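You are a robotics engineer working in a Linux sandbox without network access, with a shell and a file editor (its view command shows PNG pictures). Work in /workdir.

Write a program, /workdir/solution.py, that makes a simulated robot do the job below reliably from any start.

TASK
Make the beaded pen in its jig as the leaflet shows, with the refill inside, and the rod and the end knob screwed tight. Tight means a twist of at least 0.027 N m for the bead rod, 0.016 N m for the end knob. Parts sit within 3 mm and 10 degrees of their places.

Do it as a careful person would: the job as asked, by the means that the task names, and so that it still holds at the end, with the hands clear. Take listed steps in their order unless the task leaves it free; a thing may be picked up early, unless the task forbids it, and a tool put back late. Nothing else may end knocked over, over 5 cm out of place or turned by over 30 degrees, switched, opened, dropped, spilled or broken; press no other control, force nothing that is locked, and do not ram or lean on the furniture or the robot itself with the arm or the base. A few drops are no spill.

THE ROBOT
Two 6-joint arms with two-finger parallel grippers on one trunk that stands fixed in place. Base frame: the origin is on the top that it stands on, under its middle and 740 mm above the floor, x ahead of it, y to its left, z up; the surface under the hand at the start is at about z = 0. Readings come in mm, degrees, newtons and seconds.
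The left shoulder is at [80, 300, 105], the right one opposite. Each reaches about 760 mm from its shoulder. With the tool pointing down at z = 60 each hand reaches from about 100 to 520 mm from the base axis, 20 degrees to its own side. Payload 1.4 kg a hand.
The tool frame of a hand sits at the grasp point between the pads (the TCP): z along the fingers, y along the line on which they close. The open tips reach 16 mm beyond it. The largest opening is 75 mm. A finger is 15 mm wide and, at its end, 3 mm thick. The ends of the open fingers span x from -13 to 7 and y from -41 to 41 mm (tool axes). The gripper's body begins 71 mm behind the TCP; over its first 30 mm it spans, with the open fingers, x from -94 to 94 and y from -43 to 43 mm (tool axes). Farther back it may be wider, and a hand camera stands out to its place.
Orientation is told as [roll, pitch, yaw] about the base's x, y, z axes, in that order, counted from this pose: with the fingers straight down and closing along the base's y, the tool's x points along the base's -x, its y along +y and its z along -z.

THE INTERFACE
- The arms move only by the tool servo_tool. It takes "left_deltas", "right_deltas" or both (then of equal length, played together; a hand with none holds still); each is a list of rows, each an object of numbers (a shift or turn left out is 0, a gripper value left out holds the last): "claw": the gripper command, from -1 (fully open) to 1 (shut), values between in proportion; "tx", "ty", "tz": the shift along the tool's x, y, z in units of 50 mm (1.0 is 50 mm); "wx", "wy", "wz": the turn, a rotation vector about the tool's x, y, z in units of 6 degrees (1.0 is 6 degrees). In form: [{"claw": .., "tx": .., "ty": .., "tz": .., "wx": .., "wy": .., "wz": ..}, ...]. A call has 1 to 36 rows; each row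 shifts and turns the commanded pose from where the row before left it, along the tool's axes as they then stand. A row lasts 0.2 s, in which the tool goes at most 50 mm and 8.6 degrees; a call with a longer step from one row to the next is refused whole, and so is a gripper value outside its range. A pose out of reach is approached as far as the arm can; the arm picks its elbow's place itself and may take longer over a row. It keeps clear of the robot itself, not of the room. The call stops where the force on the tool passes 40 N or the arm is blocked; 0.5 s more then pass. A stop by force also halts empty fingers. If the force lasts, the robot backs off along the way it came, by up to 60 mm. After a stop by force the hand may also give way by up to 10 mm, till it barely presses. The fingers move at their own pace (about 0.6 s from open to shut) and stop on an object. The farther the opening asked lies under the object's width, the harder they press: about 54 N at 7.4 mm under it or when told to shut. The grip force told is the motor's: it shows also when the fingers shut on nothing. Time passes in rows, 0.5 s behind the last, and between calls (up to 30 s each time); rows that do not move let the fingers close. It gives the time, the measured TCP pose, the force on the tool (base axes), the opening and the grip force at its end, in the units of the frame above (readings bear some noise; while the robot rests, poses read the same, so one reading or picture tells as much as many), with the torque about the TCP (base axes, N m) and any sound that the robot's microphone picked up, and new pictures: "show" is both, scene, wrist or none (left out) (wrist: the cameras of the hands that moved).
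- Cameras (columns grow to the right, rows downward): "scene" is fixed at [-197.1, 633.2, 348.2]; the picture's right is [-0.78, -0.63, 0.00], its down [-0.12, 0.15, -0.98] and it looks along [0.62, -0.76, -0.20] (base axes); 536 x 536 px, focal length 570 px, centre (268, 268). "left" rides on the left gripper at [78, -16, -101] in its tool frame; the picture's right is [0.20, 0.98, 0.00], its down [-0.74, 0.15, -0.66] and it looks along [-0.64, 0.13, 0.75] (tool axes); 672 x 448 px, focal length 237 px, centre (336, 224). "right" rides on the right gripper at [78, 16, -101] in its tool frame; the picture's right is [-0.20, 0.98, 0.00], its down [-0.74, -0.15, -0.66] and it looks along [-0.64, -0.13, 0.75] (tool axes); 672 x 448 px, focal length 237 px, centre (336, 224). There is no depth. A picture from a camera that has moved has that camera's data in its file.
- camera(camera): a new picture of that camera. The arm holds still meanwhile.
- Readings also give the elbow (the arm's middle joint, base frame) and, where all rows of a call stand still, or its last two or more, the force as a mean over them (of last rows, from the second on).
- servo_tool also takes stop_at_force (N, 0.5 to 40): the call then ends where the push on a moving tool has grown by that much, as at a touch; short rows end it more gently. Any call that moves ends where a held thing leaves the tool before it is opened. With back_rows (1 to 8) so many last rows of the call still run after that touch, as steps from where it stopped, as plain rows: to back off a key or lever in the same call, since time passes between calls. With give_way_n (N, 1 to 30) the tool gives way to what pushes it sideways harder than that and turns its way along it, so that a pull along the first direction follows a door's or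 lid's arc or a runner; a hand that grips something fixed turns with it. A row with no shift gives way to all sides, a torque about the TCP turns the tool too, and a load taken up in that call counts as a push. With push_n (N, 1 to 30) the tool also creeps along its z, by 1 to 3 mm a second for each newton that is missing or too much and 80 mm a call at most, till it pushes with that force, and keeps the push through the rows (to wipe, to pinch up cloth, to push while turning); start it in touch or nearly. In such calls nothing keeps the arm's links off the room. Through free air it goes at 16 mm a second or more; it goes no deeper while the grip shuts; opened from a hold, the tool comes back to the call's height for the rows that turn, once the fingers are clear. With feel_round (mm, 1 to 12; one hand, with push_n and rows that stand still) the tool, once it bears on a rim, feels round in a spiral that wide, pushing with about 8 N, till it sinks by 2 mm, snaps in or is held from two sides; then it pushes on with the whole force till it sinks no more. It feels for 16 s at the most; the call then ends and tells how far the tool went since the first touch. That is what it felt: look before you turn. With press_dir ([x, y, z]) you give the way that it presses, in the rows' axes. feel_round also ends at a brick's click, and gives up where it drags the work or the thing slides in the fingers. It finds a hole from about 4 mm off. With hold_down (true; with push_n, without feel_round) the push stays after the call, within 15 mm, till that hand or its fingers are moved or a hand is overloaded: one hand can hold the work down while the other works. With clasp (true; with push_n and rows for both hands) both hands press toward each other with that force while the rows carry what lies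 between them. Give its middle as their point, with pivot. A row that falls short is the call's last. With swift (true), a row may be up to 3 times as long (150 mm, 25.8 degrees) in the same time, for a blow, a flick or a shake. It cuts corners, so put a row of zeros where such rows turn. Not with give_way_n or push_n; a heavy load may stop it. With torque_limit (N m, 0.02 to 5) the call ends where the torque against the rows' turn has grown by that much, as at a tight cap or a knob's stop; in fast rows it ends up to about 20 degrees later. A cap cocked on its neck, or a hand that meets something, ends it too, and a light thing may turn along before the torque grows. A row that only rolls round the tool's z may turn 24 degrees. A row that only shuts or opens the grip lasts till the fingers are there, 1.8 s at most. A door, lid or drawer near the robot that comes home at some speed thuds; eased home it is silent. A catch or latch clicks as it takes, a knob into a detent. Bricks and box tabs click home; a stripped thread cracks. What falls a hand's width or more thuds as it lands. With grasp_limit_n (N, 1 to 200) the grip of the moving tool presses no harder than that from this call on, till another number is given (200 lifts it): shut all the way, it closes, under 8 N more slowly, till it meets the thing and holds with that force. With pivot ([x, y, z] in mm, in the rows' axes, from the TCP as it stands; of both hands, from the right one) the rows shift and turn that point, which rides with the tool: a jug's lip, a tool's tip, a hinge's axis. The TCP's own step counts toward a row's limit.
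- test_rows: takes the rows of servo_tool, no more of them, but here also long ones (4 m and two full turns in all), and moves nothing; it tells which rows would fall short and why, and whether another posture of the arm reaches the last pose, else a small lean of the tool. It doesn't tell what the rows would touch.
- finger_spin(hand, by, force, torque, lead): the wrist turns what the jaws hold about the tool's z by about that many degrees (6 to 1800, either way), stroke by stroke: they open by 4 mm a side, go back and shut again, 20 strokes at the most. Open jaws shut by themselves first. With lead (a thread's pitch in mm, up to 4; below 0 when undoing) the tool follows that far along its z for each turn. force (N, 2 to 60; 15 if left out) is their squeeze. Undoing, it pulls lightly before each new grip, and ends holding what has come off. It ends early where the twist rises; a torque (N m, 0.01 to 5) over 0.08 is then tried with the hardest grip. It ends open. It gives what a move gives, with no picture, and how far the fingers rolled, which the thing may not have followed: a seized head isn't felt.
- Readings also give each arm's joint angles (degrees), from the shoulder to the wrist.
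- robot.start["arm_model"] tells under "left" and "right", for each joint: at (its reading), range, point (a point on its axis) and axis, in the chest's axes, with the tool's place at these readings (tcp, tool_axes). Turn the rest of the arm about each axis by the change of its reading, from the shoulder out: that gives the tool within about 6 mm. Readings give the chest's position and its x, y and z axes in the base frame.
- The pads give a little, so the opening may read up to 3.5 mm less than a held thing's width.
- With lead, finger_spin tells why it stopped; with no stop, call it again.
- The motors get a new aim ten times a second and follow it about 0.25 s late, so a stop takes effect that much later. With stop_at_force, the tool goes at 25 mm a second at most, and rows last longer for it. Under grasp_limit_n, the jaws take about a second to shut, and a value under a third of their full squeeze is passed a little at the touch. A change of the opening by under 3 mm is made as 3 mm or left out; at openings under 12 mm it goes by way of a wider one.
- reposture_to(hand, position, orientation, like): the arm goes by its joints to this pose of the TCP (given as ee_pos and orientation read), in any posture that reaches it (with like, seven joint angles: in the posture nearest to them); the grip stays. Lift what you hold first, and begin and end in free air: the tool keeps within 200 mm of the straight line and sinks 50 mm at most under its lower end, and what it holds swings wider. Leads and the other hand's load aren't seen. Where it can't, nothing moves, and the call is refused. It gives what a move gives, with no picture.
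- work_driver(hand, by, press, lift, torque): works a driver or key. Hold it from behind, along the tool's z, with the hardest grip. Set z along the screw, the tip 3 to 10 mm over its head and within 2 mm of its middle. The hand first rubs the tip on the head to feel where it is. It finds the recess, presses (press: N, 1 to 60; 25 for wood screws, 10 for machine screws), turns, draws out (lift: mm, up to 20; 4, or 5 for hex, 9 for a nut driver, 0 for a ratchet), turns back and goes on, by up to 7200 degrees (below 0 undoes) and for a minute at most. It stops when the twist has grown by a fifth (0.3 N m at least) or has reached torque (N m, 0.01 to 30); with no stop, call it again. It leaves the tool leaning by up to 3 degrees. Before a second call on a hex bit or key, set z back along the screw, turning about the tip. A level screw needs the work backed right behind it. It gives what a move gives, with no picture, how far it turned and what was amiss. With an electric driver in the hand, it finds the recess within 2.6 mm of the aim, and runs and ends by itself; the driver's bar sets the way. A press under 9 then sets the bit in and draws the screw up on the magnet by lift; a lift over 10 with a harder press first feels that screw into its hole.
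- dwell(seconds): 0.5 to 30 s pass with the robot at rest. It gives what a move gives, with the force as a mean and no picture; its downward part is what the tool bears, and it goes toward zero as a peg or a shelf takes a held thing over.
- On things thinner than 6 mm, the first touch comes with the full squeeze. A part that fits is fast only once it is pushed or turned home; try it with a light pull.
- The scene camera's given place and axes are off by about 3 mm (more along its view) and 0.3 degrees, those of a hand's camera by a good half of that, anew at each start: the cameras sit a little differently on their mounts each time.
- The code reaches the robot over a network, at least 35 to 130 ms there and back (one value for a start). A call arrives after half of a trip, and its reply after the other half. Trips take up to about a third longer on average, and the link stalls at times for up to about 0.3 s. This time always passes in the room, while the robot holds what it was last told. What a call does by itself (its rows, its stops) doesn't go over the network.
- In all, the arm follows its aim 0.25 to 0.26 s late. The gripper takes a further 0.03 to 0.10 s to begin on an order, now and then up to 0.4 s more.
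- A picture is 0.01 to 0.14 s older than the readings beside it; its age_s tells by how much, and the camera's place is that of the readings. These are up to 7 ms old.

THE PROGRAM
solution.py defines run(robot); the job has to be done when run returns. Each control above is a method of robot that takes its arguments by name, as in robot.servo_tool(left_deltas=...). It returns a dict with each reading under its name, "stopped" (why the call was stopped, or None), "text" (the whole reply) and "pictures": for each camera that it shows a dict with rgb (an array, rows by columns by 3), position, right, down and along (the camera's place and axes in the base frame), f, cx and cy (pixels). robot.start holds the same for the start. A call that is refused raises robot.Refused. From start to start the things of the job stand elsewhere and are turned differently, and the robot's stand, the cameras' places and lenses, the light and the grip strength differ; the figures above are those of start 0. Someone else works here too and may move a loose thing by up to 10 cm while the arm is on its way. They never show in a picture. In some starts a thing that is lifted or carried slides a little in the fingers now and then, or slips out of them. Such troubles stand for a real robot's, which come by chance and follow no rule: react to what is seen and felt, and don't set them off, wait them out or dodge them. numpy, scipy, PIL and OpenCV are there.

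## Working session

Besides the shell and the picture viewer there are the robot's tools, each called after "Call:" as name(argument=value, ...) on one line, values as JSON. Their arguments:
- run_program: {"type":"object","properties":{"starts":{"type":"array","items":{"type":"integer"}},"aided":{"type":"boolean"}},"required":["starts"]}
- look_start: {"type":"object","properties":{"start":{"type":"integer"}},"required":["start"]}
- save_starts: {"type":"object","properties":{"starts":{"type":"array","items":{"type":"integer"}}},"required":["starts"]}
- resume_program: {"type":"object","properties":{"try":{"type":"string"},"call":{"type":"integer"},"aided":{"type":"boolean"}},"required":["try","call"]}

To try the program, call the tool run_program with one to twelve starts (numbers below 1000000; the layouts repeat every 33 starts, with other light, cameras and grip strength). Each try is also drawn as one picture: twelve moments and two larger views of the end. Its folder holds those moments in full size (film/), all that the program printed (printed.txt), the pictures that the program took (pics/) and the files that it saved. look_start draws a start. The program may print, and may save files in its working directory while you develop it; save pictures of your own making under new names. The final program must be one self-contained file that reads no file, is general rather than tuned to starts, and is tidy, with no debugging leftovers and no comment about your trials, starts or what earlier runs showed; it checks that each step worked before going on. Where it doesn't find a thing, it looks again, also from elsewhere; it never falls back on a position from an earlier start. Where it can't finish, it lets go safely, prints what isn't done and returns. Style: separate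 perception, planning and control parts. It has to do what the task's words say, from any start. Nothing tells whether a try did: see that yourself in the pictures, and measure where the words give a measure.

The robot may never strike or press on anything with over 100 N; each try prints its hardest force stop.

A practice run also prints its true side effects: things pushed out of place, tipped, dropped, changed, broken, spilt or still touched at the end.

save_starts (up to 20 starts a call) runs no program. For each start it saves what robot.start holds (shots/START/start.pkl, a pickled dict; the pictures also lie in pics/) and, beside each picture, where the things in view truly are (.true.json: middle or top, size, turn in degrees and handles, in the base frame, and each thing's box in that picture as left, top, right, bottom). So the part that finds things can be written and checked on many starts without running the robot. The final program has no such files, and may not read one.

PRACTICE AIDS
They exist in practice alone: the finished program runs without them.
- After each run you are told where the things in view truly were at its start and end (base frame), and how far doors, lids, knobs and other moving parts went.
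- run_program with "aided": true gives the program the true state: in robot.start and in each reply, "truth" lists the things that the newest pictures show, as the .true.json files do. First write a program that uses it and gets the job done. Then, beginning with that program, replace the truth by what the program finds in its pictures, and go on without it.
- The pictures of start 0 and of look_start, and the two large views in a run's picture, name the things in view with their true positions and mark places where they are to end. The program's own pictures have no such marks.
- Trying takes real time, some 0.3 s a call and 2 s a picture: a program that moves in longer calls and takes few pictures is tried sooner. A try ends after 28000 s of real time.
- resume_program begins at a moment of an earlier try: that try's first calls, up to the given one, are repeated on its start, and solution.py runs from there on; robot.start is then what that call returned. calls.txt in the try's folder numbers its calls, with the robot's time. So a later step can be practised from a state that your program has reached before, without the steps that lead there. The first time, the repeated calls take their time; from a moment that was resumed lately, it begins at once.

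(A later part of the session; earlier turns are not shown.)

```bash
cd /workdir && cat src/40_parts.py
```

```text
# ======================================================================================
# Perception: the parts
# ======================================================================================

EDGE_STEP = 0.5  # pixels between the samples across an outline
PLAIN = 0.3  # the least support for an outline that is really there


def outline(view, part, piece):
    """Points along the outline of a piece in a view, with their pixels and outward directions."""
    points = to_world(part.pose, piece.points)
    pixels = view.project(points)
    hull = cv2.convexHull(pixels.astype(np.float32), returnPoints=False)[:, 0]
    hull = np.r_[hull, hull[0]]
    run = np.r_[0, np.cumsum(np.linalg.norm(np.diff(pixels[hull], axis=0), axis=1))]
    marks = np.linspace(0, run[-1], int(np.clip(run[-1] / 1.2, 24, 160)), endpoint=False)
    points = np.column_stack([np.interp(marks, run, column) for column in points[hull].T])
    pixels = view.project(points)
    along = np.roll(pixels, -1, 0) - np.roll(pixels, 1, 0)
    normals = unit(along[:, ::-1] * [1, -1] + 1e-9)
    normals *= np.sign(((pixels - pixels.mean(0)) * normals).sum())
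    lengthwise = unit(view.project(points + part.axis) - pixels + 1e-9)
    keep = (view.depth(points) > 20) & (np.abs((lengthwise * normals).sum(1)) <= piece.ends + 1e-6)
    return points[keep], pixels[keep], normals[keep]


def edge_evidence(view, part, piece, reach):
    """For points of an outline: how they move with the part and with blur, and how like its edge each offset looks."""
    points, pixels, normals = outline(view, part, piece)
    offsets = np.arange(-reach - 3, reach + 4) * EDGE_STEP
    places = pixels[:, None] + offsets[:, None] * normals[:, None]
    visible = view.open_at(places)
    keep = visible[:, reach + 3]
    if not keep.any():
        return np.zeros((0, 6)), np.zeros((0, 2 * reach + 1))
    points, pixels, normals, places, visible = (a[keep] for a in (points, pixels, normals, places, visible))
    beside = (normals[:, ::-1] * [1, -1])[:, None] * (1.5 if piece.ends < 0.3 else 0.7)
    colours = np.mean([view.sample(places + side * beside) for side in (-1, 0, 1)], 0)
    change = colours[:, 4:-2] - colours[:, 2:-4]
    size = np.linalg.norm(change - 0.55 * change.mean(-1, keepdims=True), axis=-1)
    size *= 150 / (colours[:, 3:-3].mean(-1) + 40)
    strength = size ** 2 / (size ** 2 + 16) * (0.5 + 0.5 * size / (size + 25))
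    strength *= size / (maximum_filter1d(size, 7, axis=1) + 1e-6)
    if piece.colour:
        unlike = colour_distances(view, colours)[..., COLOUR_NAMES == piece.colour].min(-1)
        strength *= 0.25 + 0.75 * np.clip((unlike[:, 6:] - unlike[:, :-6]) / 0.2, 0, 1)
    moves = [np.broadcast_to(v, points.shape) for v in np.eye(3)]
    moves += [np.radians(np.cross(v, points - part.place)) for v in part.pose[:3, :2].T]
    slopes = np.column_stack([((view.project(points + 0.1 * move) - pixels) * normals).sum(1) for move in moves])
    return np.column_stack([slopes / 0.1, np.ones(len(slopes))]) / EDGE_STEP, np.where(visible[:, 3:-3], strength, 0.15)


def edge_strength(views, part):
    """How much the edges near a part's outline look like its own."""
    strengths = [edge_evidence(view, part, piece, 5)[1].max(1) for view in views for piece in part.shape.pieces]
    return np.concatenate(strengths + [np.zeros(20)]).mean()


def nudged(part, change):
    return Part(part.shape, part.place + change[:3], turn(part.pose[:3, :2] @ change[3:5]) @ part.axis)


@dataclass
class Fit:
    """A part as its outline shows it: how well the edges agree (0 to 1), and over how many points."""
    part: Part
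    support: float = 0.0
    points: int = 0
    change: np.ndarray = None
    information: np.ndarray = None


def fit_outline(views, guess, shift, tilt, pieces=None, blur=0.0):
    """The pose near a guess at which a part's outline best follows the edges; shift and tilt are the doubts."""
    spread = np.r_[np.broadcast_to(shift, 3), tilt, tilt, blur] + 1e-3
    random = np.random.default_rng(0)
    fit, total = Fit(guess), np.zeros(6)
    for width in (1.0, 0.35, 0.1):
        reach = int(min(6 + width * 10 * (spread[:3].max() + np.radians(tilt) * guess.shape.height), 70))
        evidence = [edge_evidence(view, fit.part, piece, reach)
                    for view in views for piece in pieces or guess.shape.pieces]
        slopes, strength = (np.vstack(column) for column in zip(*evidence))
        if len(slopes) < 8:
            return Fit(guess)
        rows, offsets = np.arange(len(slopes))[:, None], np.arange(-reach, reach + 1)
        change = np.zeros(6)
        for scale in (1.3, 0.4, 0.12):
            trials = change + np.vstack([np.zeros(6), random.normal(0, scale * width * spread, (700, 6))])
            columns = np.clip(np.round(slopes @ trials.T), -reach, reach).astype(int) + reach
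            scores = strength[rows, columns].sum(0) - 0.6 * (((total + trials) / spread) ** 2).sum(1)
            change = trials[scores.argmax()]
        for _ in range(6):
            weights = strength ** 4 * np.exp(-0.5 * ((offsets - (slopes @ change)[:, None]) / 1.6) ** 2) + 1e-9
            found = weights @ offsets / weights.sum(1)
            trust = 0.5 * np.minimum(weights.max(1) ** 0.5, 0.5)
            information = slopes.T * trust @ slopes + np.diag(spread ** -2)
            change = np.linalg.solve(information, slopes.T @ (trust * found) - total / spread ** 2)
        columns = np.clip(np.round(slopes @ change), -reach, reach).astype(int) + reach
        total = total + change
        fit = Fit(nudged(guess, total), strength[rows[:, 0], columns].mean(), len(slopes))
        fit.change, fit.information = total[:5], np.linalg.inv(np.linalg.inv(information)[:5, :5])
    return fit


def measure(views, guess, shift, tilt, pieces=None):
    """A part as all the views show it, or None. Each view is fitted alone, so that they need not quite agree."""
    body = np.vstack(guess.bodies())
    fits = [fit_outline([view.short_of(body)], guess, shift, tilt, pieces, blur=0.25) for view in views]
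    if min(fit.support for fit in fits) < PLAIN or min(fit.points for fit in fits) < 8:
        return None
    prior = np.diag((np.r_[np.broadcast_to(shift, 3), tilt, tilt] + 1e-3) ** -2)
    information = sum(fit.information for fit in fits) - (len(fits) - 1) * prior
    return nudged(guess, np.linalg.solve(information, sum(fit.information @ fit.change for fit in fits)))


def directions(count, lowest=0.0):
    """Directions spread evenly over the part of a sphere above some height."""
    z = 1 - (np.arange(count) / count) * (1 - lowest)
    angles = 2.39996 * np.arange(count)
    return np.column_stack([np.sqrt(1 - z * z) * np.cos(angles), np.sqrt(1 - z * z) * np.sin(angles), z])


BORE_AXES = directions(2500)
MOUTHS = np.vstack([[0, 0, 0]] + [ring_of_balls(MOUTH * share, 0, 0)[:, :3] for share in (0.4, 0.7, 0.9)])
MOUTHS = MOUTHS @ np.array([axes_along(axis).T for axis in BORE_AXES])


def blemishes(view, bead):
    """A square map of where a bead's face departs from smooth shading, and the axes of that map."""
    radius, place = bead.shape.width / 2, fit_outline([view], bead, 0.7, 0).part.place
    axes, (u, v) = axes_along(view.eye - place), np.meshgrid(*[np.linspace(-1, 1, 41)] * 2)
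    pixels = view.project(place + radius * np.stack([u, v], -1) @ axes[:, :2].T)
    shades = np.log(view.sample(pixels).clip(0) + 20).reshape(-1, 3)
    inside = ((np.hypot(u, v) < 1 - 0.4 / radius) & view.open_at(pixels)).ravel()
    w = np.sqrt(np.maximum(1 - u * u - v * v, 0))
    terms = np.stack([u ** 0, u, v, w, u * u, v * v, u * v, u * w, v * w], -1).reshape(-1, 9)
    trust = inside[:, None] * 1.0
    for _ in range(5):
        misses = shades - terms @ np.linalg.lstsq(terms * trust, shades * trust, rcond=None)[0]
        trust = (inside / (1 + (misses ** 2).sum(1) / 0.06 ** 2) ** 0.75)[:, None]
    size = (np.minimum(misses, 0.35 * misses) ** 2).sum(1)  # bright spots are mostly glints
    return np.float32(inside * (size / (size + 0.04) - 0.25)).reshape(u.shape), axes


def with_bore(views, bead):
    """A bead with its axis along the bore, as the mouths at the ends of that show it."""
    scores = 0
    for view in views:
        marks, axes = blemishes(view, bead)
        facing = BORE_AXES @ axes[:, 2]
        mouths = np.sign(facing)[:, None, None] * (bead.shape.height / 2 * BORE_AXES[:, None] + MOUTHS)
        found = view.sample(20 + 40 * mouths @ axes[:, :2] / bead.shape.width, marks, cv2.INTER_LINEAR).mean(1)
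        scores += found * np.sqrt(np.abs(facing)) * (170 / np.linalg.norm(view.eye - bead.place)) ** 2
    if scores.max() < 0.03:
        return bead
    nearness = BORE_AXES @ BORE_AXES[scores.argmax()]
    axis = unit((np.maximum(scores - 0.85 * scores.max(), 0) * (np.abs(nearness) > 0.96) * np.sign(nearness)) @ BORE_AXES)
    return replace(bead, axis=UP if angle_between(axis, UP) < 15 else axis)


def find_leaflet(views):
    """The pose of the leaflet's stand: the middle of its front edge, with x pointing behind it."""
    across = np.linspace(-200, 200, 21)
    face = [[0.52 * z, y, z] for z in (6, 16, 40, 90) for y in across]
    table = [[x, y, 0] for x in (-5, -14, -30) for y in across]
    table += [[x, side * y, 0] for x in (0, 8, 16) for y in (222, 240, 260) for side in (-1, 1)]
    points, signs = np.array(face + table), np.r_[-np.ones(len(face)), np.ones(len(table))]
    maps = [np.float32((colour_names(view, cv2.blur(view.rgb, (3, 3))) == "table") - 0.5) for view in views]
    best = np.array([190.0, 0.0, 0.0])
    for runs in ((np.arange(-150, 181, 15), np.arange(-360, 361, 40), np.arange(-28, 29, 4)),
                 (np.arange(-15, 16, 3), np.arange(-60, 61, 10), np.arange(-4, 4.1, 1)),
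                 (np.arange(-3, 4, 1), np.arange(-12, 13, 4), np.arange(-1, 1.1, 0.5))):
        trials = best + grid_of(*runs)
        poses = frame(turn(trials[:, 2:] * UP), trials * [1, 1, 0])
        places = points @ np.swapaxes(poses[:, :3, :3], 1, 2) + poses[:, None, :3, 3]
        scores = 0
        for view, table_map in zip(views, maps):
            pixels = view.project(places)
            values = view.sample(pixels, table_map, cv2.INTER_NEAREST) * view.open_at(pixels) * signs
            scores += np.minimum(values, 2 * values).sum(1)
        best = trials[scores.argmax()]
    return poses[scores.argmax()]


def colour_shares(views, places, names=("gold", "teal", "purple", "pink", "grey")):
    """For each of some colours, the share of the views that show it at each of some places."""
    votes, seen = 0, 0
    for view in views:
        pixels = view.project(places)
        weight = view.open_at(pixels) * np.minimum(250 / np.linalg.norm(places - view.eye, axis=-1), 1.3) ** 3
        colours = colour_names(view, view.sample(pixels, cv2.GaussianBlur(view.rgb, (0, 0), 0.7)))
        votes, seen = votes + weight * (colours == np.array(names)[:, None, None]), seen + weight
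    return zip(names, votes / (seen + 0.1))


def spots_within(low, high, step, rise):
    """A grid of places a little above the table and the boards."""
    spots = np.stack(np.meshgrid(*(np.arange(a, b, step) for a, b in zip(low, high)), indexing="ij"), -1)
    return np.concatenate([spots, surface_under(spots)[..., None] + rise], -1)


def peaks(spots, shares, least, apart):
    """The places at which the shares rise above some value, the highest first."""
    places, shares = [], shares.copy()
    while shares.max() > least and len(places) < 15:
        distances = np.linalg.norm(spots - spots.reshape(-1, 3)[shares.argmax()], axis=-1)
        places.append(np.average(spots[distances < 7], 0, shares[distances < 7] ** 3))
        shares[distances < apart] = 0
    return places


def find_things(views, low, high):
    """The colour and rough place of each loose thing that the views agree on, within some bounds."""
    pegs = np.pad(PEGS, ((0, 0), (0, 1)), constant_values=PEG_TOP + 3.5)
    pegs = pegs[((PEGS > low) & (PEGS < high)).all(1)]
    things = [(name, peg) for name, shares in colour_shares(views, pegs[:, None] + ring_of_balls(4, 0, 0)[:, :3])
              for peg in pegs[shares.mean(1) > 0.6]] if len(pegs) else []
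    views = [view.behind(view.screens + [peg + ALL_ROUND * [6, 6, 4] for _, peg in things]) for view in views]
    spots = spots_within(low, high, 2.0, 4.0)
    for name, shares in colour_shares(views, spots):
        places = peaks(spots, cv2.GaussianBlur(shares, (0, 0), 1.5), 0.8 if name == "grey" else 0.4,
                       17 if name == "pink" else 11)
        things += [(name, place) for place in places]
    return things


LOOSE_SHAPES = [TEAL, PURPLE, PINK, YELLOW, KNOB, SPACER, OTHER]


def resting(shape, place, axis, level=None):
    """A part above a place, with its lowest point on some level or on what lies beneath it."""
    level = surface_under(place) if level is None else level
    return Part(shape, np.r_[place[:2], level - (shape.points @ axes_along(axis)[2]).min()], axis)


def standing_for(part, shape, axis):
    """A part of some shape and axis that rests where another does, on the surface or on a peg."""
    return resting(shape, part.place, axis, PEG_TOP if part.place[2] + part.shape.foot > PEG_TOP - 3 else None)


def best_views(views, place, count):
    """The nearest of the views that show a place."""
    views = [view for view in views if view.sees(place + ALL_ROUND * 5).mean() > 0.8]
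    return sorted(views, key=lambda view: np.linalg.norm(view.eye - place))[:count]


def recognise(views, colour, place, doubt=3.0):
    """The part of some colour, and its pose, that best explains the outline near a place."""
    views = [view.up_to(place, PEG_BODIES) for view in best_views(views, place, 4)]
    if not views:
        return None
    peg = PEGS[np.linalg.norm(PEGS - place[:2], axis=1).argmin()]
    shapes = [shape for shape in LOOSE_SHAPES if shape.colour == colour]
    fits = [fit_outline(views, resting(shape, place, UP), [doubt, doubt, 0.7], 0) for shape in shapes]
    if np.linalg.norm(peg - place[:2]) < 12:
        fits += [fit_outline(views, resting(shape, peg, UP, PEG_TOP), 0.7, 0) for shape in shapes]
    best = max(fits, key=lambda fit: fit.support)
    if best.part.shape in (SPACER, KNOB):
        flat = [heading(azimuth) for azimuth in range(0, 360, 45)]
        guesses = [resting(SPACER, best.part.place, axis) for axis in directions(13)[2:]]
        guesses += [resting(KNOB, best.part.place, axis) for axis in flat + [-UP]]
        tilted = max((fit_outline(views, guess, [1.5, 1.5, 0.7], 12) for guess in guesses), key=lambda fit: fit.support)
        if tilted.support > best.support + 0.04 and angle_between(tilted.part.axis, UP) > 20:
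            best = tilted
    else:
        for _ in range(2):
            best = fit_outline(views, standing_for(best.part, best.part.shape, with_bore(views, best.part).axis), 1.0, 0)
        inside = views[0].sample(views[0].project(best.part.place + 5 * ALL_ROUND))
        if best.part.shape is YELLOW and np.median(chroma(inside) - views[0].tint, 0)[0] > 0.18:
            best.part.shape = OTHER
    best.part.views = views
    return best


def second_look(view, part):
    """A part as one more close view shows it: a bead's bore is found again, and like parts are told apart."""
    part = replace(part, views=part.views + [view])
    if part.shape.is_ball:
        part = with_bore(part.views, part)
    if part.shape not in LOOSE_SHAPES or part.axis[2] < 0.99:
        return part
    fits = [fit_outline([view], standing_for(part, shape, UP), [2.5, 2.5, 0.2], 0, blur=0.25)
            for shape in LOOSE_SHAPES if shape.colour == part.shape.colour]
    best = max(fits, key=lambda fit: fit.support + 0.04 * (fit.part.shape is part.shape)).part
    return part if best.shape is part.shape else best


def shows_itself(views, part, parts):
    """Whether a part's colour shows at its place, apart from where other parts stand in front of it."""
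    bodies = [body for other in parts if other is not part for body in other.bodies()]
    views = [view.up_to(part.place, bodies) for view in views]
    (_, shares), = colour_shares(views, to_world(part.pose, ring_of_balls(4, 0, 0)[None, :, :3]), [part.shape.colour])
    return shares.mean() > 0.2


def find_parts(views, low, high):
    """The loose beads, spacers and knobs that the views show within some bounds."""
    fits = [recognise(views, colour, place) for colour, place in find_things(views, low, high)] if views else []
    parts = []
    for fit in sorted((fit for fit in fits if fit and fit.support > PLAIN), key=lambda fit: -fit.support):
        if all(np.linalg.norm(fit.part.place - part.place) > 8 for part in parts):
            parts.append(fit.part)
    return [part for part in parts if part.shape is OTHER or shows_itself(views, part, parts)]


def find_stick(views, shape, low, high):
    """The rod or the refill, as a list of one or none: it lies or stands where the colour of its head shows."""
    if not views:
        return []
    radius, middle = shape.pieces[0].profile[0][0], shape.pieces[0].points[:, 2].mean()
    spots = spots_within(low, high, 1.5, radius)
    (_, shares), = colour_shares(views, spots, [shape.colour])
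    heads = peaks(spots, cv2.GaussianBlur(shares, (0, 0), 1.0), 0.15, 12)
    holder = Part(shape, np.r_[ROD_STAND if shape is ROD else SLEEVE, BOARD_TOP])
    fits = [fit_outline(best_views(views, holder.at(middle), 4) or views, holder, [1.0, 1.0, 0.3], 1)]
    for head in heads:
        near = best_views(views, head, 4) or views
        guesses = [Part(shape, head - middle * heading(azimuth), heading(azimuth)) for azimuth in range(0, 360, 4)]
        guesses = sorted(guesses, key=lambda guess: -edge_strength(near, guess))[:6]
        fits += [fit_outline(near, guess, [2.5, 2.5, 1.5], 3) for guess in guesses + [resting(shape, head, UP)]]
    best = max(fits, key=lambda fit: fit.support * (fit.points > 100))
    return [best.part] if best.support > PLAIN else []
```

```bash
cd /workdir && cat src/70_job.py
```

```text
# ======================================================================================
# Control: the job
# ======================================================================================

REST = ((220, 330, 180), 0, 10)  # poses in the base frame, as for the left arm: place, azimuth and lean
FIRST_RISE = ((375, 300, 150), 0, 3)
SURVEY = [((220, 230, 195), -25, 10), ((310, 330, 170), -70, 10), ((250, 120, 180), -45, 12),
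          ((165, 110, 160), -10, 0), ((320, 70, 175), -15, 22), ((330, 310, 170), 5, 18), ((170, 330, 150), 10, 0)]
CARRY_FORCE = 10.0
ENTRY_DEPTH = 6.0  # how far a part goes on before it is checked
TRIES = 10


class Bench:
    """Finds the station and the loose parts with the hands' cameras, and keeps the scene up to date."""

    def __init__(self, robot):
        self.robot, self.scene = robot, Scene(pen_with([]))
        self.arms = [Arm(robot, side, self.scene) for side in ("left", "right")]
        self.arms[0].other, self.arms[1].other = self.arms[::-1]

    def rest(self, arm):
        joints = arm.posed(*REST)
        if np.abs(arm.joints - joints).max() > 3:
            arm.travel(joints)

    def survey(self):
        """Calibrates both arms on the boards, and finds the leaflet and the loose parts."""
        for arm in self.arms:
            arm.take_in(self.robot.start["pictures"][arm.side])
            arm.move(sum((arm.rows_along(joint_line(arm.aim, arm.posed(*pose)), 120)
                          for pose in (FIRST_RISE, SURVEY[0])), []))
        views = [view for arm in self.arms for view in self.calibrate(arm)]
        self.scene.base = find_base([arm.calibration for arm in self.arms])
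        self.scene.leaflet = Leaflet(find_leaflet(views))
        self.scene.parts = [Part(ROD, np.r_[ROD_STAND, BOARD_TOP]), Part(REFILL, np.r_[SLEEVE, BOARD_TOP])]
        self.note(find_parts(self.screened(views), *self.bounds()))

    def calibrate(self, arm):
        """Takes a round of views with an arm, and a higher one if the first shows too little of the boards."""
        views = []
        for rise in (0, 40):
            for place, azimuth, lean in SURVEY:
                arm.move(arm.rows_along(joint_line(arm.aim, arm.posed(place + rise * UP, azimuth, lean + rise / 4)), 190))
                views.append(arm.snap())
            arm.move(arm.rows_along(joint_line(arm.aim, arm.posed(*REST)), 190))
            arm.calibration.begin(views)
            if sum(view.screws for view in views) >= 12:
                return [view for view in views if view.screws]
        raise Failure("the %s camera does not find the boards" % arm.side)

    def bounds(self):
        left, right = (arm.foot[:2] for arm in self.arms)
        return right + [0, -180], left + [540, 180]

    def screened(self, views):
        """The views with those things hidden that could be mistaken for loose parts."""
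        screens = [self.scene.leaflet.corners, body_of_revolution([(8, 40), (8, BARREL_TOP + 3)], 8)]
        screens += [to_world(self.scene.base, body + arm.chain.points[0] * [1, 1, 0]) for arm in self.arms
                    for body in (box_corners([-42, -106, 0], [42, 106, 5]), body_of_revolution([(48, 0), (48, 140)], 12))]
        screens += self.scene.pen.bodies() + [part.bodies()[0] for part in self.scene.parts if part.shape is ROD]
        return [view.behind(view.screens + screens) for view in views]

    def note(self, parts):
        """Takes newly measured parts into the scene, in place of what was known there."""
        self.scene.parts = [old for old in self.scene.parts
                            if all(np.linalg.norm(old.place - new.place) > 9 for new in parts)] + parts

    def known(self, shape):
        return [part for part in self.scene.parts if part.shape is shape]

    def looks_at(self, place, count):
        """Close views of a place on the table from several sides."""
        views = []
        for _ in range(count):
            plans = [(plan_look(self.scene, arm, place, [view.eye for view in views]), arm) for arm in self.arms]
            (score, joints), arm = max(plans, key=lambda plan: plan[0][0])
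            if joints is not None:
                self.rest(arm.other)
                arm.travel(joints, NEARLY_SHUT)
                views.append(arm.look())
        return views

    def looks_round(self):
        """Views of the whole table."""
        views = []
        for arm in self.arms:
            self.rest(arm.other)
            for joints in (plan_overview(self.scene, arm, *pose) for pose in SURVEY):
                if joints is not None:
                    arm.travel(joints, NEARLY_SHUT)
                    views.append(arm.look())
        return views

    def spot(self, shape, views, low, high):
        """Takes in what some views show within bounds; tells whether a part of a shape is known then."""
        if shape in (ROD, REFILL):
            self.note(find_stick(self.screened(views), shape, low, high))
        else:
            self.note(find_parts(self.screened(views), low, high))
        return bool(self.known(shape))

    def search(self, shape, place):
        """Looks for a part round the place where it was last, then everywhere, and then closely, patch by patch."""
        if place is not None and self.spot(shape, self.looks_at(place, 4), place[:2] - 120, place[:2] + 120):
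            return
        if self.spot(shape, self.looks_round(), *self.bounds()):
            return
        for patch in grid_of([-90, 70], [-300, -100, 100, 300], [0]):
            if self.spot(shape, self.looks_at(patch, 3), patch[:2] - 120, patch[:2] + 120):
                return
        raise Failure("the %s is nowhere to be seen" % shape.name)

    def examine(self, part):
        """Measures afresh, from close by, what lies where a part is thought to be."""
        middle = part.at(part.shape.pieces[0].points[:, 2].mean())
        views = self.looks_at(middle, 3)
        self.scene.parts.remove(part)
        self.spot(part.shape, views, middle[:2] - 30, middle[:2] + 30)
        for seen in self.scene.parts:
            seen.examined |= np.linalg.norm(seen.at(seen.shape.pieces[0].points[:, 2].mean()) - middle) < 30


class Job(Bench):
    """Carries out the steps of the leaflet."""

    def __init__(self, robot):
        super().__init__(robot)
        self.done = []
        self.pen_axis = UP
        self.last_seen = None  # where the part of the present step was last
        self.misses = 0  # how often that part has failed to go on as it is held
        self.heights = []  # how high that part has stood on its thread

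    # ---- taking and putting down

    def fetch(self, step):
        """The arm that holds the part of a step, so that it can go on the pen."""
        seat = pen_seat(step)
        for arm in self.arms:
            if arm.load and plan_hold(self.scene, arm, arm.load, seat):
                return arm
            if arm.load:
                self.put_down(arm)
        for _ in range(TRIES):
            if not self.known(step.shape):
                self.search(step.shape, self.last_seen)
            self.scene.pen = pen_with(self.done)
            plans = [(plan_pick(self.scene, self.arms, part, seat), part) for part in self.known(step.shape)]
            grasp, part = max(plans, key=lambda plan: plan[0].score if plan[0] else -np.inf)
            self.last_seen = part.place
            if not part.examined and (grasp is None or part.axis[2] < 0.99):
                self.examine(part)
            elif grasp:
                return self.pick(grasp, part)
            else:
                self.relay(step.shape, seat)
        raise Trouble("the %s does not come to lie so that it can be taken" % step.shape.name)

    def relay(self, shape, seat):
        """Puts a part that lies awkwardly down in a better way."""
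        for part in self.known(shape):
            plan = plan_relay(self.scene, self.arms, part, seat)
            if plan:
                return self.put_down(self.pick(plan[0], part), [plan[1]])
        for part in self.known(shape):
            plan = plan_shove(self.scene, self.arms, part)
            if plan:
                return self.shove(part, *plan)
        raise Failure("no hand can get at the %s where it lies" % shape.name)

    def shove(self, part, arm, start, end):
        """Pushes a part with the shut fingertips, and looks where it has got to."""
        self.rest(arm.other)
        arm.travel(arm.solve(shifted(start, -HOVER * start[:3, 2]))[0][0], 0)
        arm.look()
        arm.slide(shifted(start, -8 * start[:3, 2]), 60)
        arm.look()
        arm.slide(start)
        arm.slide(end, 15, 0)
        arm.slide(shifted(end, -HOVER * end[:3, 2]))
        self.last_seen = part.place = part.place + (end - start)[:3, 3] * 0.75
        self.examine(part)

    def follow(self, arm, part, doubt):
        """Brings a part's place up to date with a look from an arm; tells the view, if the part showed in it."""
        view = arm.look().between_fingers(arm.tool).up_to(part.place, PEG_BODIES)
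        seen = measure([view], part, [doubt, doubt, 0.2], 0)
        if seen:
            part.place = seen.place
        return seen and view

    def hover(self, grasp, part):
        """Stands a hand back from a part, and makes sure that the part is there and is what it was taken for."""
        arm = grasp.arm
        self.rest(arm.other)
        arm.travel(arm.solve(shifted(grasp.tool, -HOVER * grasp.tool[:3, 2]))[0][0], max(grasp.opening, 30))
        view = self.follow(arm, part, 2.5)
        self.scene.parts.remove(part)
        if view is None:
            raise Trouble("the %s is not where it was" % part.shape.name)
        seen = second_look(view, part)
        self.scene.parts.append(seen)
        if seen.shape is not part.shape or abs(seen.axis @ part.axis) < 0.9:
            raise Trouble("the %s looks different from close by" % part.shape.name)
        return seen

    def pick(self, grasp, part):
        """Takes a part and lifts it; tells the arm that holds it."""
        arm, planned = grasp.arm, part.place
        part = self.hover(grasp, part)
        goal = shifted(grasp.tool, (part.place - planned) * [1, 1, 0])
        arm.fingers(grasp.opening)
        arm.slide(shifted(goal, -8 * goal[:3, 2]), 60)
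        arm.slide(goal)
        view = self.follow(arm, part, 1.5)
        if view and part.shape.is_ball:
            part.axis = with_bore(part.views + [view], part).axis
        arm.settle(to_world(grasp.tool, GRIP_SPOT) + (part.place - planned) * [1, 1, 0], GRIP_SPOT, [0.8, 0.8, 0.9])
        arm.fingers(0, CARRY_FORCE)
        if not arm.grips(part.shape):
            arm.fingers(grasp.opening)
            arm.withdraw()
            self.examine(part)
            raise Trouble("the fingers did not shut on the %s" % part.shape.name)
        self.follow(arm, part, 1.5)
        load = part.moved(np.linalg.inv(arm.tool))
        arm.load = Part(part.shape, load.place, load.axis * np.sign(load.axis @ grasp.load.axis))
        self.scene.parts.remove(part)
        self.misses = 0
        arm.slide(shifted(arm.tool, 40 * UP), 50)
        return arm

    def put_down(self, arm, seats=()):
        """Sets an arm's load down on the table, upright if it can."""
        shape = arm.load.shape
        self.rest(arm.other)
        for seat in chain(seats, table_seats(self.scene, arm, shape, shape.tilts)):
            hold = plan_hold(self.scene, arm, arm.load, seat)
            if hold:
                break
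        else:
            raise Failure("the %s cannot be put down" % shape.name)
        arm.travel(arm.solve(presenting(arm.load, seat.entry, hold.azimuth, seat.axis))[0][0])
        arm.look()
        arm.slide(presenting(arm.load, seat.end + (hold.short - 0.5) * UP, hold.azimuth, seat.axis), 25)
        part = settled(Part(shape, seat.end, seat.axis))
        self.scene.parts.append(part)
        self.last_seen = part.place
        arm.let_go()
        return part

    # ---- putting a part on the pen

    def on_pen(self, height):
        return (height - BARREL_PIVOT[2]) * self.pen_axis * [1, 1, 0] + height * UP

    def sight_pen(self, views):
        """Measures how the pen leans in its jig; tells whether it showed."""
        for chosen, doubt in ((views, 1.5), (views[1:], 0.4), (views[:1], 0.4)):
            pen = measure(chosen, replace(self.scene.pen, axis=self.pen_axis), [0.8, 0.8, 0.5], doubt)
            if pen:
                self.pen_axis = unit(pen.at(pen.shape.points[:, 2].max()) - BARREL_PIVOT)
                return True
        return False

    def sight(self, arm):
        """Measures the load and the pen with both cameras; tells whether the pen showed."""
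        views = [arm.look(), arm.other.look()]
        between, tilt = [view.between_fingers(arm.tool) for view in views], 0 if arm.load.shape.is_ball else 2.5
        load = measure(between, arm.load.moved(arm.tool), 1.5, tilt) or measure(between, arm.load.moved(arm.tool), 4, tilt)
        if load is None:
            raise Trouble("the %s does not show in the fingers" % arm.load.shape.name)
        arm.load, self.last_seen = load.moved(np.linalg.inv(arm.tool)), load.place * [1, 1, 0]
        return self.sight_pen([view.behind(view.screens + load.bodies()) for view in views])

    def line_up(self, arm, step):
        """Brings the load's foot just above the top of the pen; tells how it is held there."""
        seat, foot = pen_seat(step), step.shape.foot
        hold = plan_hold(self.scene, arm, arm.load, seat)
        if hold is None:
            raise Trouble("the %s cannot go on the pen as it is held" % step.shape.name)
        self.rest(arm.other)
        arm.travel(arm.solve(presenting(arm.load, self.on_pen(step.top + 12 - foot), hold.azimuth))[0][0])
        watch = plan_watch(self.scene, arm.other, arm, seat.end - seat.entry + hold.short * UP)
        if watch is None:
            raise Trouble("the other hand finds no place to watch from")
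        arm.other.travel(watch, NEARLY_SHUT)
        for attempt in range(6):
            if not self.sight(arm):
                raise Trouble("the top of the pen does not show")
            spot = arm.load.at(foot)
            lowered = arm.calibration.tools(arm.dipped(ENTRY_GAP))[0]
            drift = (to_world(lowered, spot) - to_world(arm.calibration.tools(arm.aim)[0], spot)) * [1, 1, 0]
            goal = presenting(arm.load, self.on_pen(step.top) + (ENTRY_GAP - foot) * UP - drift, hold.azimuth)
            miss = to_world(goal, spot) - to_world(arm.tool, spot)
            if np.linalg.norm(miss / [0.7, 0.7, 1.5]) < 1 + 0.2 * attempt:
                return hold
            if (np.abs(pose_error(goal, arm.tool)) > [6, 6, 4, 5, 5, 8]).any():
                arm.slide(goal)
            arm.settle(to_world(goal, spot), spot, [0.5, 0.5, 1.2])
        raise Trouble("the %s does not come into line with the pen" % step.shape.name)

    def enter(self, arm, step, hold):
        """Lowers a part that is lined up a little way onto the pen, and makes sure that it went on."""
        lined_up, depth = arm.tool, min(ENTRY_DEPTH, step.top - step.loose_height - step.shape.foot + 1.5)
        arm.move(arm.rows_along(arm.dipped(ENTRY_GAP + depth), 15), 0)
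        self.sight(arm)
        foot = arm.load.moved(arm.tool).at(step.shape.foot)
        if foot[2] > step.top - depth / 3 or np.linalg.norm(foot - self.on_pen(foot[2])) > 2.5:
            arm.slide(shifted(lined_up, 5 * UP), 20)
            raise Trouble("the %s did not go on" % step.shape.name)

    def bring(self, step):
        """Takes the part of a step to the pen and lets it go there."""
        arm = self.fetch(step)
        hold = self.line_up(arm, step)
        self.enter(arm, step, hold)
        arm.slide(presenting(arm.load, pen_seat(step).end + (hold.short - bool(step.thread)) * UP, hold.azimuth), 35, 0)
        self.scene.pen, self.pen_axis = pen_with(self.done + [step]), UP
        arm.let_go()

    def height_on_pen(self, step, views):
        """The height at which some views show the part of a step on the pen, or None."""
        guess = Part(step.shape, step.loose_height * UP)
        piece = PLUG_END if step.shape is REFILL else step.shape.pieces[0]
        seen = measure(views, guess, [1.5, 1.5, 1.5], 0, [piece])
        return seen and seen.place[2]

    def side_look(self, arm, step):
        """A nearly level view of the place of a step on the pen."""
        self.rest(arm.other)
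        joints = plan_side_look(self.scene, arm, (step.loose_height + step.shape.pieces[0].points[:, 2].max()) * UP)
        if joints is not None:
            arm.travel(joints, NEARLY_SHUT)
        return arm.look()

    def is_on(self, step):
        """Whether the part of a step sits on the pen, if only loosely."""
        self.scene.pen = pen_with(self.done + [step])
        for arm in [None] + sorted(self.arms, key=lambda arm: np.linalg.norm(arm.tool[:2, 3])):
            views = [self.side_look(arm, step)] if arm else [arm.look() for arm in self.arms]
            height = self.height_on_pen(step, views)
            if height and step.height - 2 < height < step.loose_height + 2:
                return True
        return False

    # ---- screwing

    def stroke(self, arm, step, arc, force):
        """Grips a part on the pen, turns it along an arc, lets go and turns back; tells whether the grip held."""
        arm.fingers(0, force)
        if not arm.grips(step.shape):
            raise Trouble("the fingers did not shut on the %s" % step.shape.name)
        held = arm.send(arm.rows_through(shifted(arc, np.outer(np.linspace(0.5, 2, len(arc)), -UP)), 100))
        arm.fingers(step.shape.width + 9)
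        arm.move(arm.rows_through(arc[::-1], 100), 0.2)
        return held

    def turn_on(self, arm, step, arc, angle):
        """Turns a part on the pen by some angle, firmly at the last; the fingers slide on it once it is tight."""
        arm.travel(arm.solve(arm.stand_off(arc[0]))[0][0], step.shape.width + 20)
        arm.look()
        arm.slide(arc[0])
        arm.look()
        count = int(angle / np.linalg.norm(pose_error(arc[0], arc[-1])[3:]))
        for force in [step.thread.running] * (count - 1) + [step.thread.tightening] * 2:
            if not any(self.stroke(arm, step, arc, force) for _ in range(3)):
                raise Trouble("the %s keeps slipping from the fingers" % step.shape.name)
        arm.withdraw()

    def screw(self, step):
        """Turns a part till it is down on its thread and two more turns do not lower it."""
        arm, arc = plan_strokes(self.scene, self.arms, step)
        for angle in (0, step.thread.turn, 720, 720, 720):
            if angle:
                self.turn_on(arm, step, arc, angle)
            height = self.height_on_pen(step, [self.side_look(arm, step)])
            if height is None:
                raise Trouble("the %s does not show on the pen" % step.shape.name)
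            self.heights.append(height)
            halfway = max(step.loose_height, *self.heights) - step.thread.travel / 2
            if angle and self.heights[-2] - 0.5 < height < halfway:
                return
        raise Failure("the %s does not go down on its thread" % step.shape.name)

    # ---- the whole

    def recover(self):
        """Brings the hands clear after some trouble, and takes note of a part that has left the fingers."""
        for arm in self.arms:
            if arm.load and not arm.grips(arm.load.shape):
                self.last_seen, arm.load = arm.load.moved(arm.tool).place * [1, 1, 0], None
                self.robot.dwell(seconds=2)
            if arm.load:
                foot = arm.load.moved(arm.tool).at(arm.load.shape.foot)
                clear = self.scene.pen.balls()[:, 2].max() + 12 if np.linalg.norm(foot[:2]) < 20 else 45
                if foot[2] < clear:
                    arm.slide(shifted(arm.tool, (clear - foot[2]) * UP), 30)
            elif Room(self.scene, arm, arm.opening, alone=True).gap(arm.joints)[0] < 8:
                arm.fingers(max(arm.opening, 8) + 4)
                arm.withdraw()

    def persist(self, step):
        for attempt in range(TRIES):
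            try:
                if attempt:
                    self.recover()
                return self.put_on(step)
            except Trouble as trouble:
                print("Trying again, as %s." % trouble)
        raise Failure("the %s does not go on" % step.shape.name)

    def put_on(self, step):
        """Takes up a step from wherever the attempt before has left it."""
        holder = next((arm for arm in self.arms if arm.load), None)
        self.misses += 1
        if holder and self.misses >= 3:
            self.examine(self.put_down(holder))
        if holder or self.last_seen is None or np.linalg.norm(self.last_seen[:2]) > 20 or not self.is_on(step):
            self.bring(step)
            if not self.is_on(step):
                raise Trouble("the %s does not show on the pen" % step.shape.name)
        if step.thread:
            self.screw(step)

    def carry_out(self):
        self.survey()
        for step in leaflet_steps():
            self.last_seen, self.heights = None, []
            self.persist(step)
            self.done.append(step)

    def clear_away(self):
        """Puts down what is still held, and takes both hands away."""
        if self.scene.base is None:
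            return
        self.recover()
        for arm in self.arms:
            if arm.load:
                self.put_down(arm)
        for arm in self.arms:
            self.rest(arm)


def run(robot):
    job = Job(robot)
    for action in (job.carry_out, job.clear_away):
        try:
            action()
        except (Trouble, Failure) as reason:
            print("Stopped, as %s." % reason)
    left = [step.shape.name for step in leaflet_steps()[len(job.done):]]
    print("Not done: %s." % ", ".join(left) if left else "The pen is complete.")
```

```bash
cd /workdir && cat src/50_planning.py src/60_arm.py
```

```text
# ======================================================================================
# Planning: clearance and paths
# ======================================================================================

class Solid:
    """A convex body that tells how far points are from it."""

    def __init__(self, corners):
        self.corners = np.asarray(corners, float)
        self.normals = np.unique(np.vstack([ConvexHull(corners).equations[:, :3], ALL_ROUND]).round(4), axis=0)
        self.offsets = (self.corners @ self.normals.T).max(0)

    def distance(self, points):
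        return (points @ self.normals.T - self.offsets).max(-1)


class Leaflet(Solid):
    """The leaflet on its stand, with balls along the edges that a hand's faces could meet."""

    def __init__(self, pose):
        super().__init__(to_world(pose, LEAFLET))
        self.edges = np.array([np.r_[self.corners[a] + share * (self.corners[b] - self.corners[a]), 0]
                               for a, b in ((1, 2), (5, 6), (2, 6)) for share in np.linspace(0, 1, 20)])


FINGERTIP_CORNERS = 2 * len(FINGER_PIECES[0])
FINGER_SOLIDS = [Solid(piece) for piece in FINGER_PIECES]
HAND_SOLIDS = [Solid(piece) for piece in HAND_PIECES]


def hand_gaps(tools, opening, balls):
    """For each tool pose, how far the fingers and how far the rest of the hand stay from some balls."""
    local = (balls[..., :3] - tools[:, None, :3, 3]) @ tools[:, :3, :3]
    radii = np.broadcast_to(balls[..., 3], local.shape[:2])
    near = (np.abs(local - [3, 0, -87]) < np.array([103, 62, 103]) + FAR + radii[..., None]).all(-1)
    points = local[near]
    beside = np.column_stack([points[:, 0], np.abs(points[:, 1]) - opening / 2, points[:, 2]])
    gaps = np.full((2, len(tools)), FAR)
    for gap, solids, at in zip(gaps, (FINGER_SOLIDS, HAND_SOLIDS), (beside, points)):
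        np.minimum.at(gap, np.nonzero(near)[0], np.min([solid.distance(at) for solid in solids], 0) - radii[near])
    return gaps


def ball_gaps(moving, balls):
    """For each row of moving balls, how far they stay from the other balls."""
    a, b = moving[..., :3], balls[:, :3]
    squares = (a * a).sum(-1)[..., None] + (b * b).sum(-1) - 2 * a @ b.T
    return (np.sqrt(np.maximum(squares, 0)) - moving[..., 3:] - balls[:, 3]).min((1, 2))


def carried(tools, balls):
    """Balls that ride with a tool, for each of its poses."""
    places = balls[:, :3] @ np.swapaxes(tools[:, :3, :3], 1, 2) + tools[:, None, :3, 3]
    return np.concatenate([places, np.broadcast_to(balls[:, 3:], places.shape[:2] + (1,))], -1)


def link_balls(skeleton):
    """Balls along the links of an arm, for each row of joint places."""
    places = [skeleton[:, k] + share * (skeleton[:, k + 1] - skeleton[:, k])
              for k, count in ((1, 5), (2, 5), (3, 2), (4, 1)) for share in np.arange(count) / count]
    places = np.stack(places, 1)
    return np.concatenate([places, np.full(places.shape[:2] + (1,), 46.0)], -1)


def own_gaps(kinematics, joints, opening):
    """For rows of motor angles, how far a hand stays from its own upper arm and foot, beyond what the robot demands."""
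    tools, points, _ = kinematics.forward(joints)
    upper = points[:, 1:2] + np.linspace(0, 0.8, 10)[:, None] * (points[:, 2:3] - points[:, 1:2])
    foot = ARM_FOOT + np.r_[kinematics.points[0, :2], 0, 0]
    foot[:, 3] = np.maximum(foot[:, 3], 40)
    upper = np.pad(upper, ((0, 0), (0, 0), (0, 1)), constant_values=40)
    return np.vstack([hand_gaps(tools, opening, upper), hand_gaps(tools, opening, foot)]).min(0)


class Room:
    """What one arm has to keep clear of, as things stand now; alone, it takes the other arm to be away."""

    def __init__(self, scene, arm, opening, load=None, ignore=None, alone=False):
        self.arm, self.leaflet, self.opening, self.load = arm, scene.leaflet, opening, load
        self.corners = np.pad(np.vstack(hand_pieces(opening)), ((0, 0), (0, 1)))
        self.things = np.vstack([FIXTURES] + [part.balls() for part in scene.things() if part is not ignore])
        self.robot = np.vstack([carried(scene.base[None], TRUNK)[0], arm.other.foot_balls()]
                               + ([] if alone else [arm.other.balls()]))

    def gaps(self, joints):
        """For rows of motor angles: the gap beside the fingers and their load, beneath them, and that of the rest."""
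        tools = self.arm.calibration.tools(joints)
        links = link_balls(self.arm.skeleton(joints))[:, 4:]
        corners = carried(tools, self.corners)[..., :3]
        fingers, hand = hand_gaps(tools, self.opening, self.things)
        heights = corners[..., 2] - surface_under(corners)
        fine, floor = [fingers], [heights[:, :FINGERTIP_CORNERS].min(1)]
        coarse = [hand, heights[:, FINGERTIP_CORNERS:].min(1), own_gaps(self.arm.chain, joints, self.opening),
                  hand_gaps(tools, self.opening, self.robot).min(0) - 10, links[..., 2].min(1) - 70,
                  ball_gaps(links, self.robot) - 10, ball_gaps(links, self.things[self.things[:, 2] > 60])]
        if self.leaflet:
            away = self.leaflet.distance(corners)
            fine += [away[:, :FINGERTIP_CORNERS].min(1)]
            coarse += [away[:, FINGERTIP_CORNERS:].min(1) - 5, self.leaflet.distance(links[..., :3]).min(1) - 51,
                       hand_gaps(tools, self.opening, self.leaflet.edges).min(0) - 5]
        if self.load:
            load = carried(tools, self.load.balls())
            fine += [ball_gaps(load, self.things)]
            floor += [(load[..., 2] - load[..., 3] - surface_under(load)).min(1)]
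            coarse += [ball_gaps(load, np.vstack([self.robot, self.arm.foot_balls()]))]
        return np.min(fine, 0), np.min(floor, 0), np.min(coarse, 0)

    def gap(self, joints):
        fine, floor, coarse = self.gaps(joints)
        return np.min([fine, floor / 2, coarse], 0)


def joint_line(start, goal, step=1.5):
    count = int(np.abs(goal - start).max() / step) + 1
    return start + np.arange(1, count + 1)[:, None] / count * (goal - start)


def random_stops(room, kinematics, ends, margin, count=400):
    """Motor angles in free air round the way between two ends, those that make the least detour first."""
    random = np.random.default_rng(0)
    stops = ends[0] + random.random((count, 1)) * (ends[1] - ends[0])
    stops += np.linspace(0.15, 1, count)[:, None] * random.normal([0, -12, -12, 0, 0, 0], 20, (count, 6))
    stops = stops[(kinematics.spare(stops) > 2) & (room.gap(stops) > margin + 4)]
    places = np.hstack([kinematics.forward(np.vstack([ends, stops]))[0][:, :3, 3], 2 * np.vstack([ends, stops])])
    return stops[np.argsort(np.linalg.norm(places[2:, None] - places[:2], axis=-1).sum(1))]


def free_path(room, kinematics, start, goal, margin=18.0):
    """Motor angles that lead from start to goal through free air, by way of random stops if need be."""
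    ends = np.array([start, goal])
    end_gaps = room.gap(ends)

    def is_free(a, b):
        line = joint_line(a, b)
        away = np.abs(line[:, None] - ends).max(-1)
        return (room.gap(line) >= np.minimum(margin, (end_gaps - 1 + 0.5 * away).min(1))).all()

    def route(tree, index):
        return [] if index is None else [tree[index][0]] + route(tree, tree[index][1])

    def join(tree, joints):
        for index in np.argsort([np.abs(node - joints).sum() for node, _ in tree])[:2]:
            if is_free(tree[index][0], joints):
                tree.append((joints, index))
                return True
        return False

    def join_trees():
        trees = [(start, None)], [(goal, None)]
        for joints in random_stops(room, kinematics, ends, margin):
            if all([join(tree, joints) for tree in trees]):
                return route(trees[0], len(trees[0]) - 1)[::-1] + route(trees[1], len(trees[1]) - 1)[1:]
        raise Trouble("there is no free way for the arm")

    stops = [start, goal] if is_free(start, goal) else join_trees()
    legs = []
    while len(stops) > 1:
        reach = next(k for k in range(len(stops) - 1, 0, -1) if k == 1 or is_free(stops[0], stops[k]))
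        legs.append(joint_line(stops[0], stops[reach]))
        stops = stops[reach:]
    return legs


# ======================================================================================
# Control: the arms
# ======================================================================================

class Arm:
    """One arm: its readings, its camera and its moves, in true poses of the world frame."""
    FINE_JOINTS = np.array([0.02, 1, 0.05, 1, 0.1, 6])  # how readily each joint is used for small corrections

    def __init__(self, robot, side, scene):
        self.robot, self.side, self.scene = robot, side, scene
        self.chain = Chain(robot.start, side)
        self.calibration = Calibration(self.chain)
        self.other = self.load = None
        self.mounts = []
        self.tint = table_tint(robot.start["pictures"][side])
        self.read(robot.start)
        self.aim = self.joints  # the motor angles that the present command is believed to stand for

    def read(self, reading):
        self.reading = reading
        self.joints = self.chain.read(reading, self.side)
        self.opening = reading[self.side + "_opening"]
        self.calibration.follow(self.joints)

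    @property
    def tool(self):
        return self.calibration.tools(self.joints)[0]

    @property
    def foot(self):
        return to_world(self.scene.base, self.chain.points[0])

    def foot_balls(self):
        return carried(self.scene.base[None], ARM_FOOT + np.r_[self.chain.points[0, :2], 0, 0])[0]

    def skeleton(self, joints):
        """The places of the joints for rows of motor angles; the calibration holds only towards the hand."""
        points = self.calibration.skeleton(joints)
        return points + np.array([1, 1, 0.5, 0, 0, 0])[:, None] * (self.foot - points[:, :1])

    def balls(self, joints=None):
        joints = self.joints if joints is None else joints
        riding = np.vstack([hand_balls(self.opening)] + ([self.load.balls()] if self.load else []))
        return np.vstack([link_balls(self.skeleton(joints))[0], carried(self.calibration.tools(joints), riding)[0]])

    def outward(self, point):
        """The azimuth from the arm's foot to a point."""
        return azimuth_of(np.asarray(point) - self.foot)

    def solve(self, poses, spare=2.0):
        """Motor angles for a row of poses, and which of them keep off the ends of the joints."""
        poses = np.reshape(poses, (-1, 4, 4))
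        guess = np.tile(Calibration.USUAL_JOINTS.astype(float), (len(poses), 1))
        guess[:, 0] = self.chain.axes[0, 2] * self.outward(poses[:, :3, 3])
        guess[:, 5] = wrap(azimuth_of(-poses[:, :3, 0]) - self.outward(poses[:, :3, 3])) * self.chain.axes[5, 2] / 2
        joints, reached = self.calibration.motors(poses, guess)
        return joints, reached & (self.chain.spare(joints) > spare)

    def posed(self, point, azimuth, lean):
        """Motor angles for a pose in the base frame, given as for the left arm."""
        sign = 1 if self.side == "left" else -1
        goal = tool_pose(np.multiply(point, [1, sign, 1]), sign * azimuth, lean)
        return self.chain.inverse(goal[None], Calibration.USUAL_JOINTS)[0][0]

    def take_in(self, picture):
        """A view from a picture of this hand's camera, at the pose that the motors tell."""
        told, measured = camera_on_tool(picture, read_pose(self.reading, self.side), self.opening)
        if measured is not None and self.opening > 74 and len(self.mounts) < 9:
            self.mounts.append(measured[:3, 3])
            self.calibration.mount = frame(told[:3, :3], np.median(self.mounts, 0))
        elif not self.mounts:
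            self.calibration.mount = told
        view = View(picture, self.tool @ self.calibration.mount, self.tint)
        view.joints, view.slack, view.tool = self.joints, self.calibration.slack, self.tool
        return view.behind([to_world(view.tool, piece) for piece in hand_pieces(self.opening)[:7]])

    def snap(self):
        return self.take_in(self.robot.camera(camera=self.side)["pictures"][self.side])

    def look(self):
        """A view whose pose is registered to the boards, with both hands hidden in it."""
        view = self.snap()
        self.calibration.register(view)
        return view.behind([to_world(view.tool, piece) for piece in hand_pieces(self.opening)[:7]]
                           + [to_world(self.other.tool, piece) for piece in hand_pieces(self.other.opening)])

    def send(self, rows, **options):
        """Plays rows; tells whether they ran to their end."""
        for first in range(0, len(rows), 36):
            try:
                reply = self.robot.servo_tool(**{self.side + "_deltas": rows[first:first + 36]}, **options)
            except self.robot.Refused as refusal:
                self.aim = self.joints
                raise Trouble("a move was refused (%s)" % refusal)
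            self.read(reply)
            self.other.read(reply)
            if reply["stopped"] or np.abs(self.joints - self.aim).max() > 6 and first + 36 >= len(rows):
                self.aim = self.joints
                return False
        return True

    def rows_along(self, path, speed, spin=36.0):
        """Rows that follow a path of motor angles, easing in and out, at mm and degrees a second."""
        path = np.vstack([self.aim, path])
        poses = self.chain.forward(path)[0]
        steps = pose_error(poses[1:], poses[:-1])
        times = np.max([np.linalg.norm(steps[:, :3], axis=1) / speed, np.linalg.norm(steps[:, 3:], axis=1) / spin,
                        np.abs(np.diff(path, axis=0)).max(1) / (1.5 * spin)], 0)
        clock = np.r_[0, np.cumsum(times + 1e-9)]
        count = int(clock[-1] / 0.2) + (3 if clock[-1] > 0.6 else 1)
        shares = np.minimum(np.minimum(np.arange(count), np.arange(count)[::-1]) + 1, 3 if count > 5 else 1)
        marks = np.r_[0, np.cumsum(shares)] / shares.sum() * clock[-1]
        poses = self.chain.forward(np.column_stack([np.interp(marks, clock, column) for column in path.T]))[0]
        moves = np.linalg.inv(poses[:-1]) @ poses[1:]
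        values = np.hstack([moves[:, :3, 3] / 50, turn_vector(moves[:, :3, :3]) / 6])
        self.aim = path[-1]
        return [dict(zip(("tx", "ty", "tz", "wx", "wy", "wz"), row)) for row in values.tolist()]

    def rows_through(self, poses, speed, spin=36.0):
        joints, reached = self.solve(poses, 0.5)
        if not reached.all():
            raise Trouble("a place is out of the %s arm's reach" % self.side)
        return self.rows_along(joints, speed, spin)

    def rows_to(self, goal, speed=40.0):
        return self.rows_through(between(self.calibration.tools(self.aim)[0], goal, GRIP_SPOT), speed)

    def move(self, rows, trust=0.4):
        """Plays rows in free air, and learns from where they end how the command has drifted."""
        if not self.send(rows):
            raise Trouble("the %s arm was stopped on its way" % self.side)
        self.aim = self.aim + trust * (self.joints - self.aim)

    def travel(self, joints, opening=None):
        """Goes round what is in the way to some motor angles, setting the fingers as it goes."""
        room = Room(self.scene, self, max(opening or 0, self.opening), self.load)
        legs = free_path(room, self.chain, self.joints, joints)
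        rows = [row for leg in legs for row in self.rows_along(leg, 130 if self.load else 190)]
        if opening is not None:
            rows[0]["claw"] = 1 - opening / 37.5
        self.move(rows + [{}] * max(0, 4 - len(rows)))

    def slide(self, goal, speed=40.0, trust=0.4):
        self.move(self.rows_to(goal, speed), trust)

    def settle(self, point, spot, tolerance, tries=6):
        """Brings a spot of the tool the last few millimetres to a point; tells the miss that is left.

        The joints stick and have play, so as few as will do are swung out a little and brought in anew.
        """
        for attempt in range(tries + 1):
            miss = point - to_world(self.tool, spot)
            if np.linalg.norm(miss / tolerance) < 1 + 0.1 * attempt or attempt == tries:
                return miss
            places = self.calibration.tools(self.joints + 0.01 * np.eye(6)) @ np.r_[spot, 1]
            effects = (places[:, :3] - to_world(self.tool, spot)).T / 0.01
            change = self.FINE_JOINTS * np.linalg.lstsq(effects * self.FINE_JOINTS, miss, rcond=None)[0]
            needed = np.linalg.norm(effects * change / np.reshape(tolerance, (-1, 1)), axis=0)
            used = needed >= min(0.6, needed.max())
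            goal = self.aim + used * (change - 0.4 * np.clip(change, -0.35, 0.35))
            outswing = goal + used * np.where(np.abs(effects[2]) > 0.5, np.sign(effects[2]), -np.sign(change)) * 0.8
            self.move(self.rows_along(outswing, 100) + [{}] + self.rows_along(goal, 100), 0)

    def dipped(self, depth):
        """Motor angles that lower the hand by the shoulder alone; one joint moves truer than several."""
        shoulder = np.eye(6)[1]
        return self.aim - depth * shoulder / self.chain.jacobian(self.aim)[1][0, 2, 1]

    def fingers(self, opening, force=None):
        """Opens the fingers to a width, or shuts them with a force."""
        options = {} if force is None else {"grasp_limit_n": force}
        self.send([{"claw": 1 - opening / 37.5}, {}], **options)

    def grips(self, shape):
        """Whether the fingers stand as they would on a part of some shape."""
        return max(1.0, shape.width - 3.8) < self.opening < shape.width + 1.2

    def stand_off(self, pose):
        """The pose from which the hand closes in on another: straight back if the arm can, or else more level."""
        poses = shifted(pose, HOVER * unit([slant * pose[:3, 0] - pose[:3, 2] for slant in (0, 0.3, 0.7, 1.2)]))
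        joints, reached = self.solve(poses, 1.5)
        return poses[reached.argmax() if reached.any() else self.chain.spare(joints).argmax()]

    def withdraw(self):
        self.slide(self.stand_off(self.tool), 60)

    def let_go(self):
        width, self.load = self.load.shape.width, None
        self.fingers(width + 7)
        self.withdraw()
```

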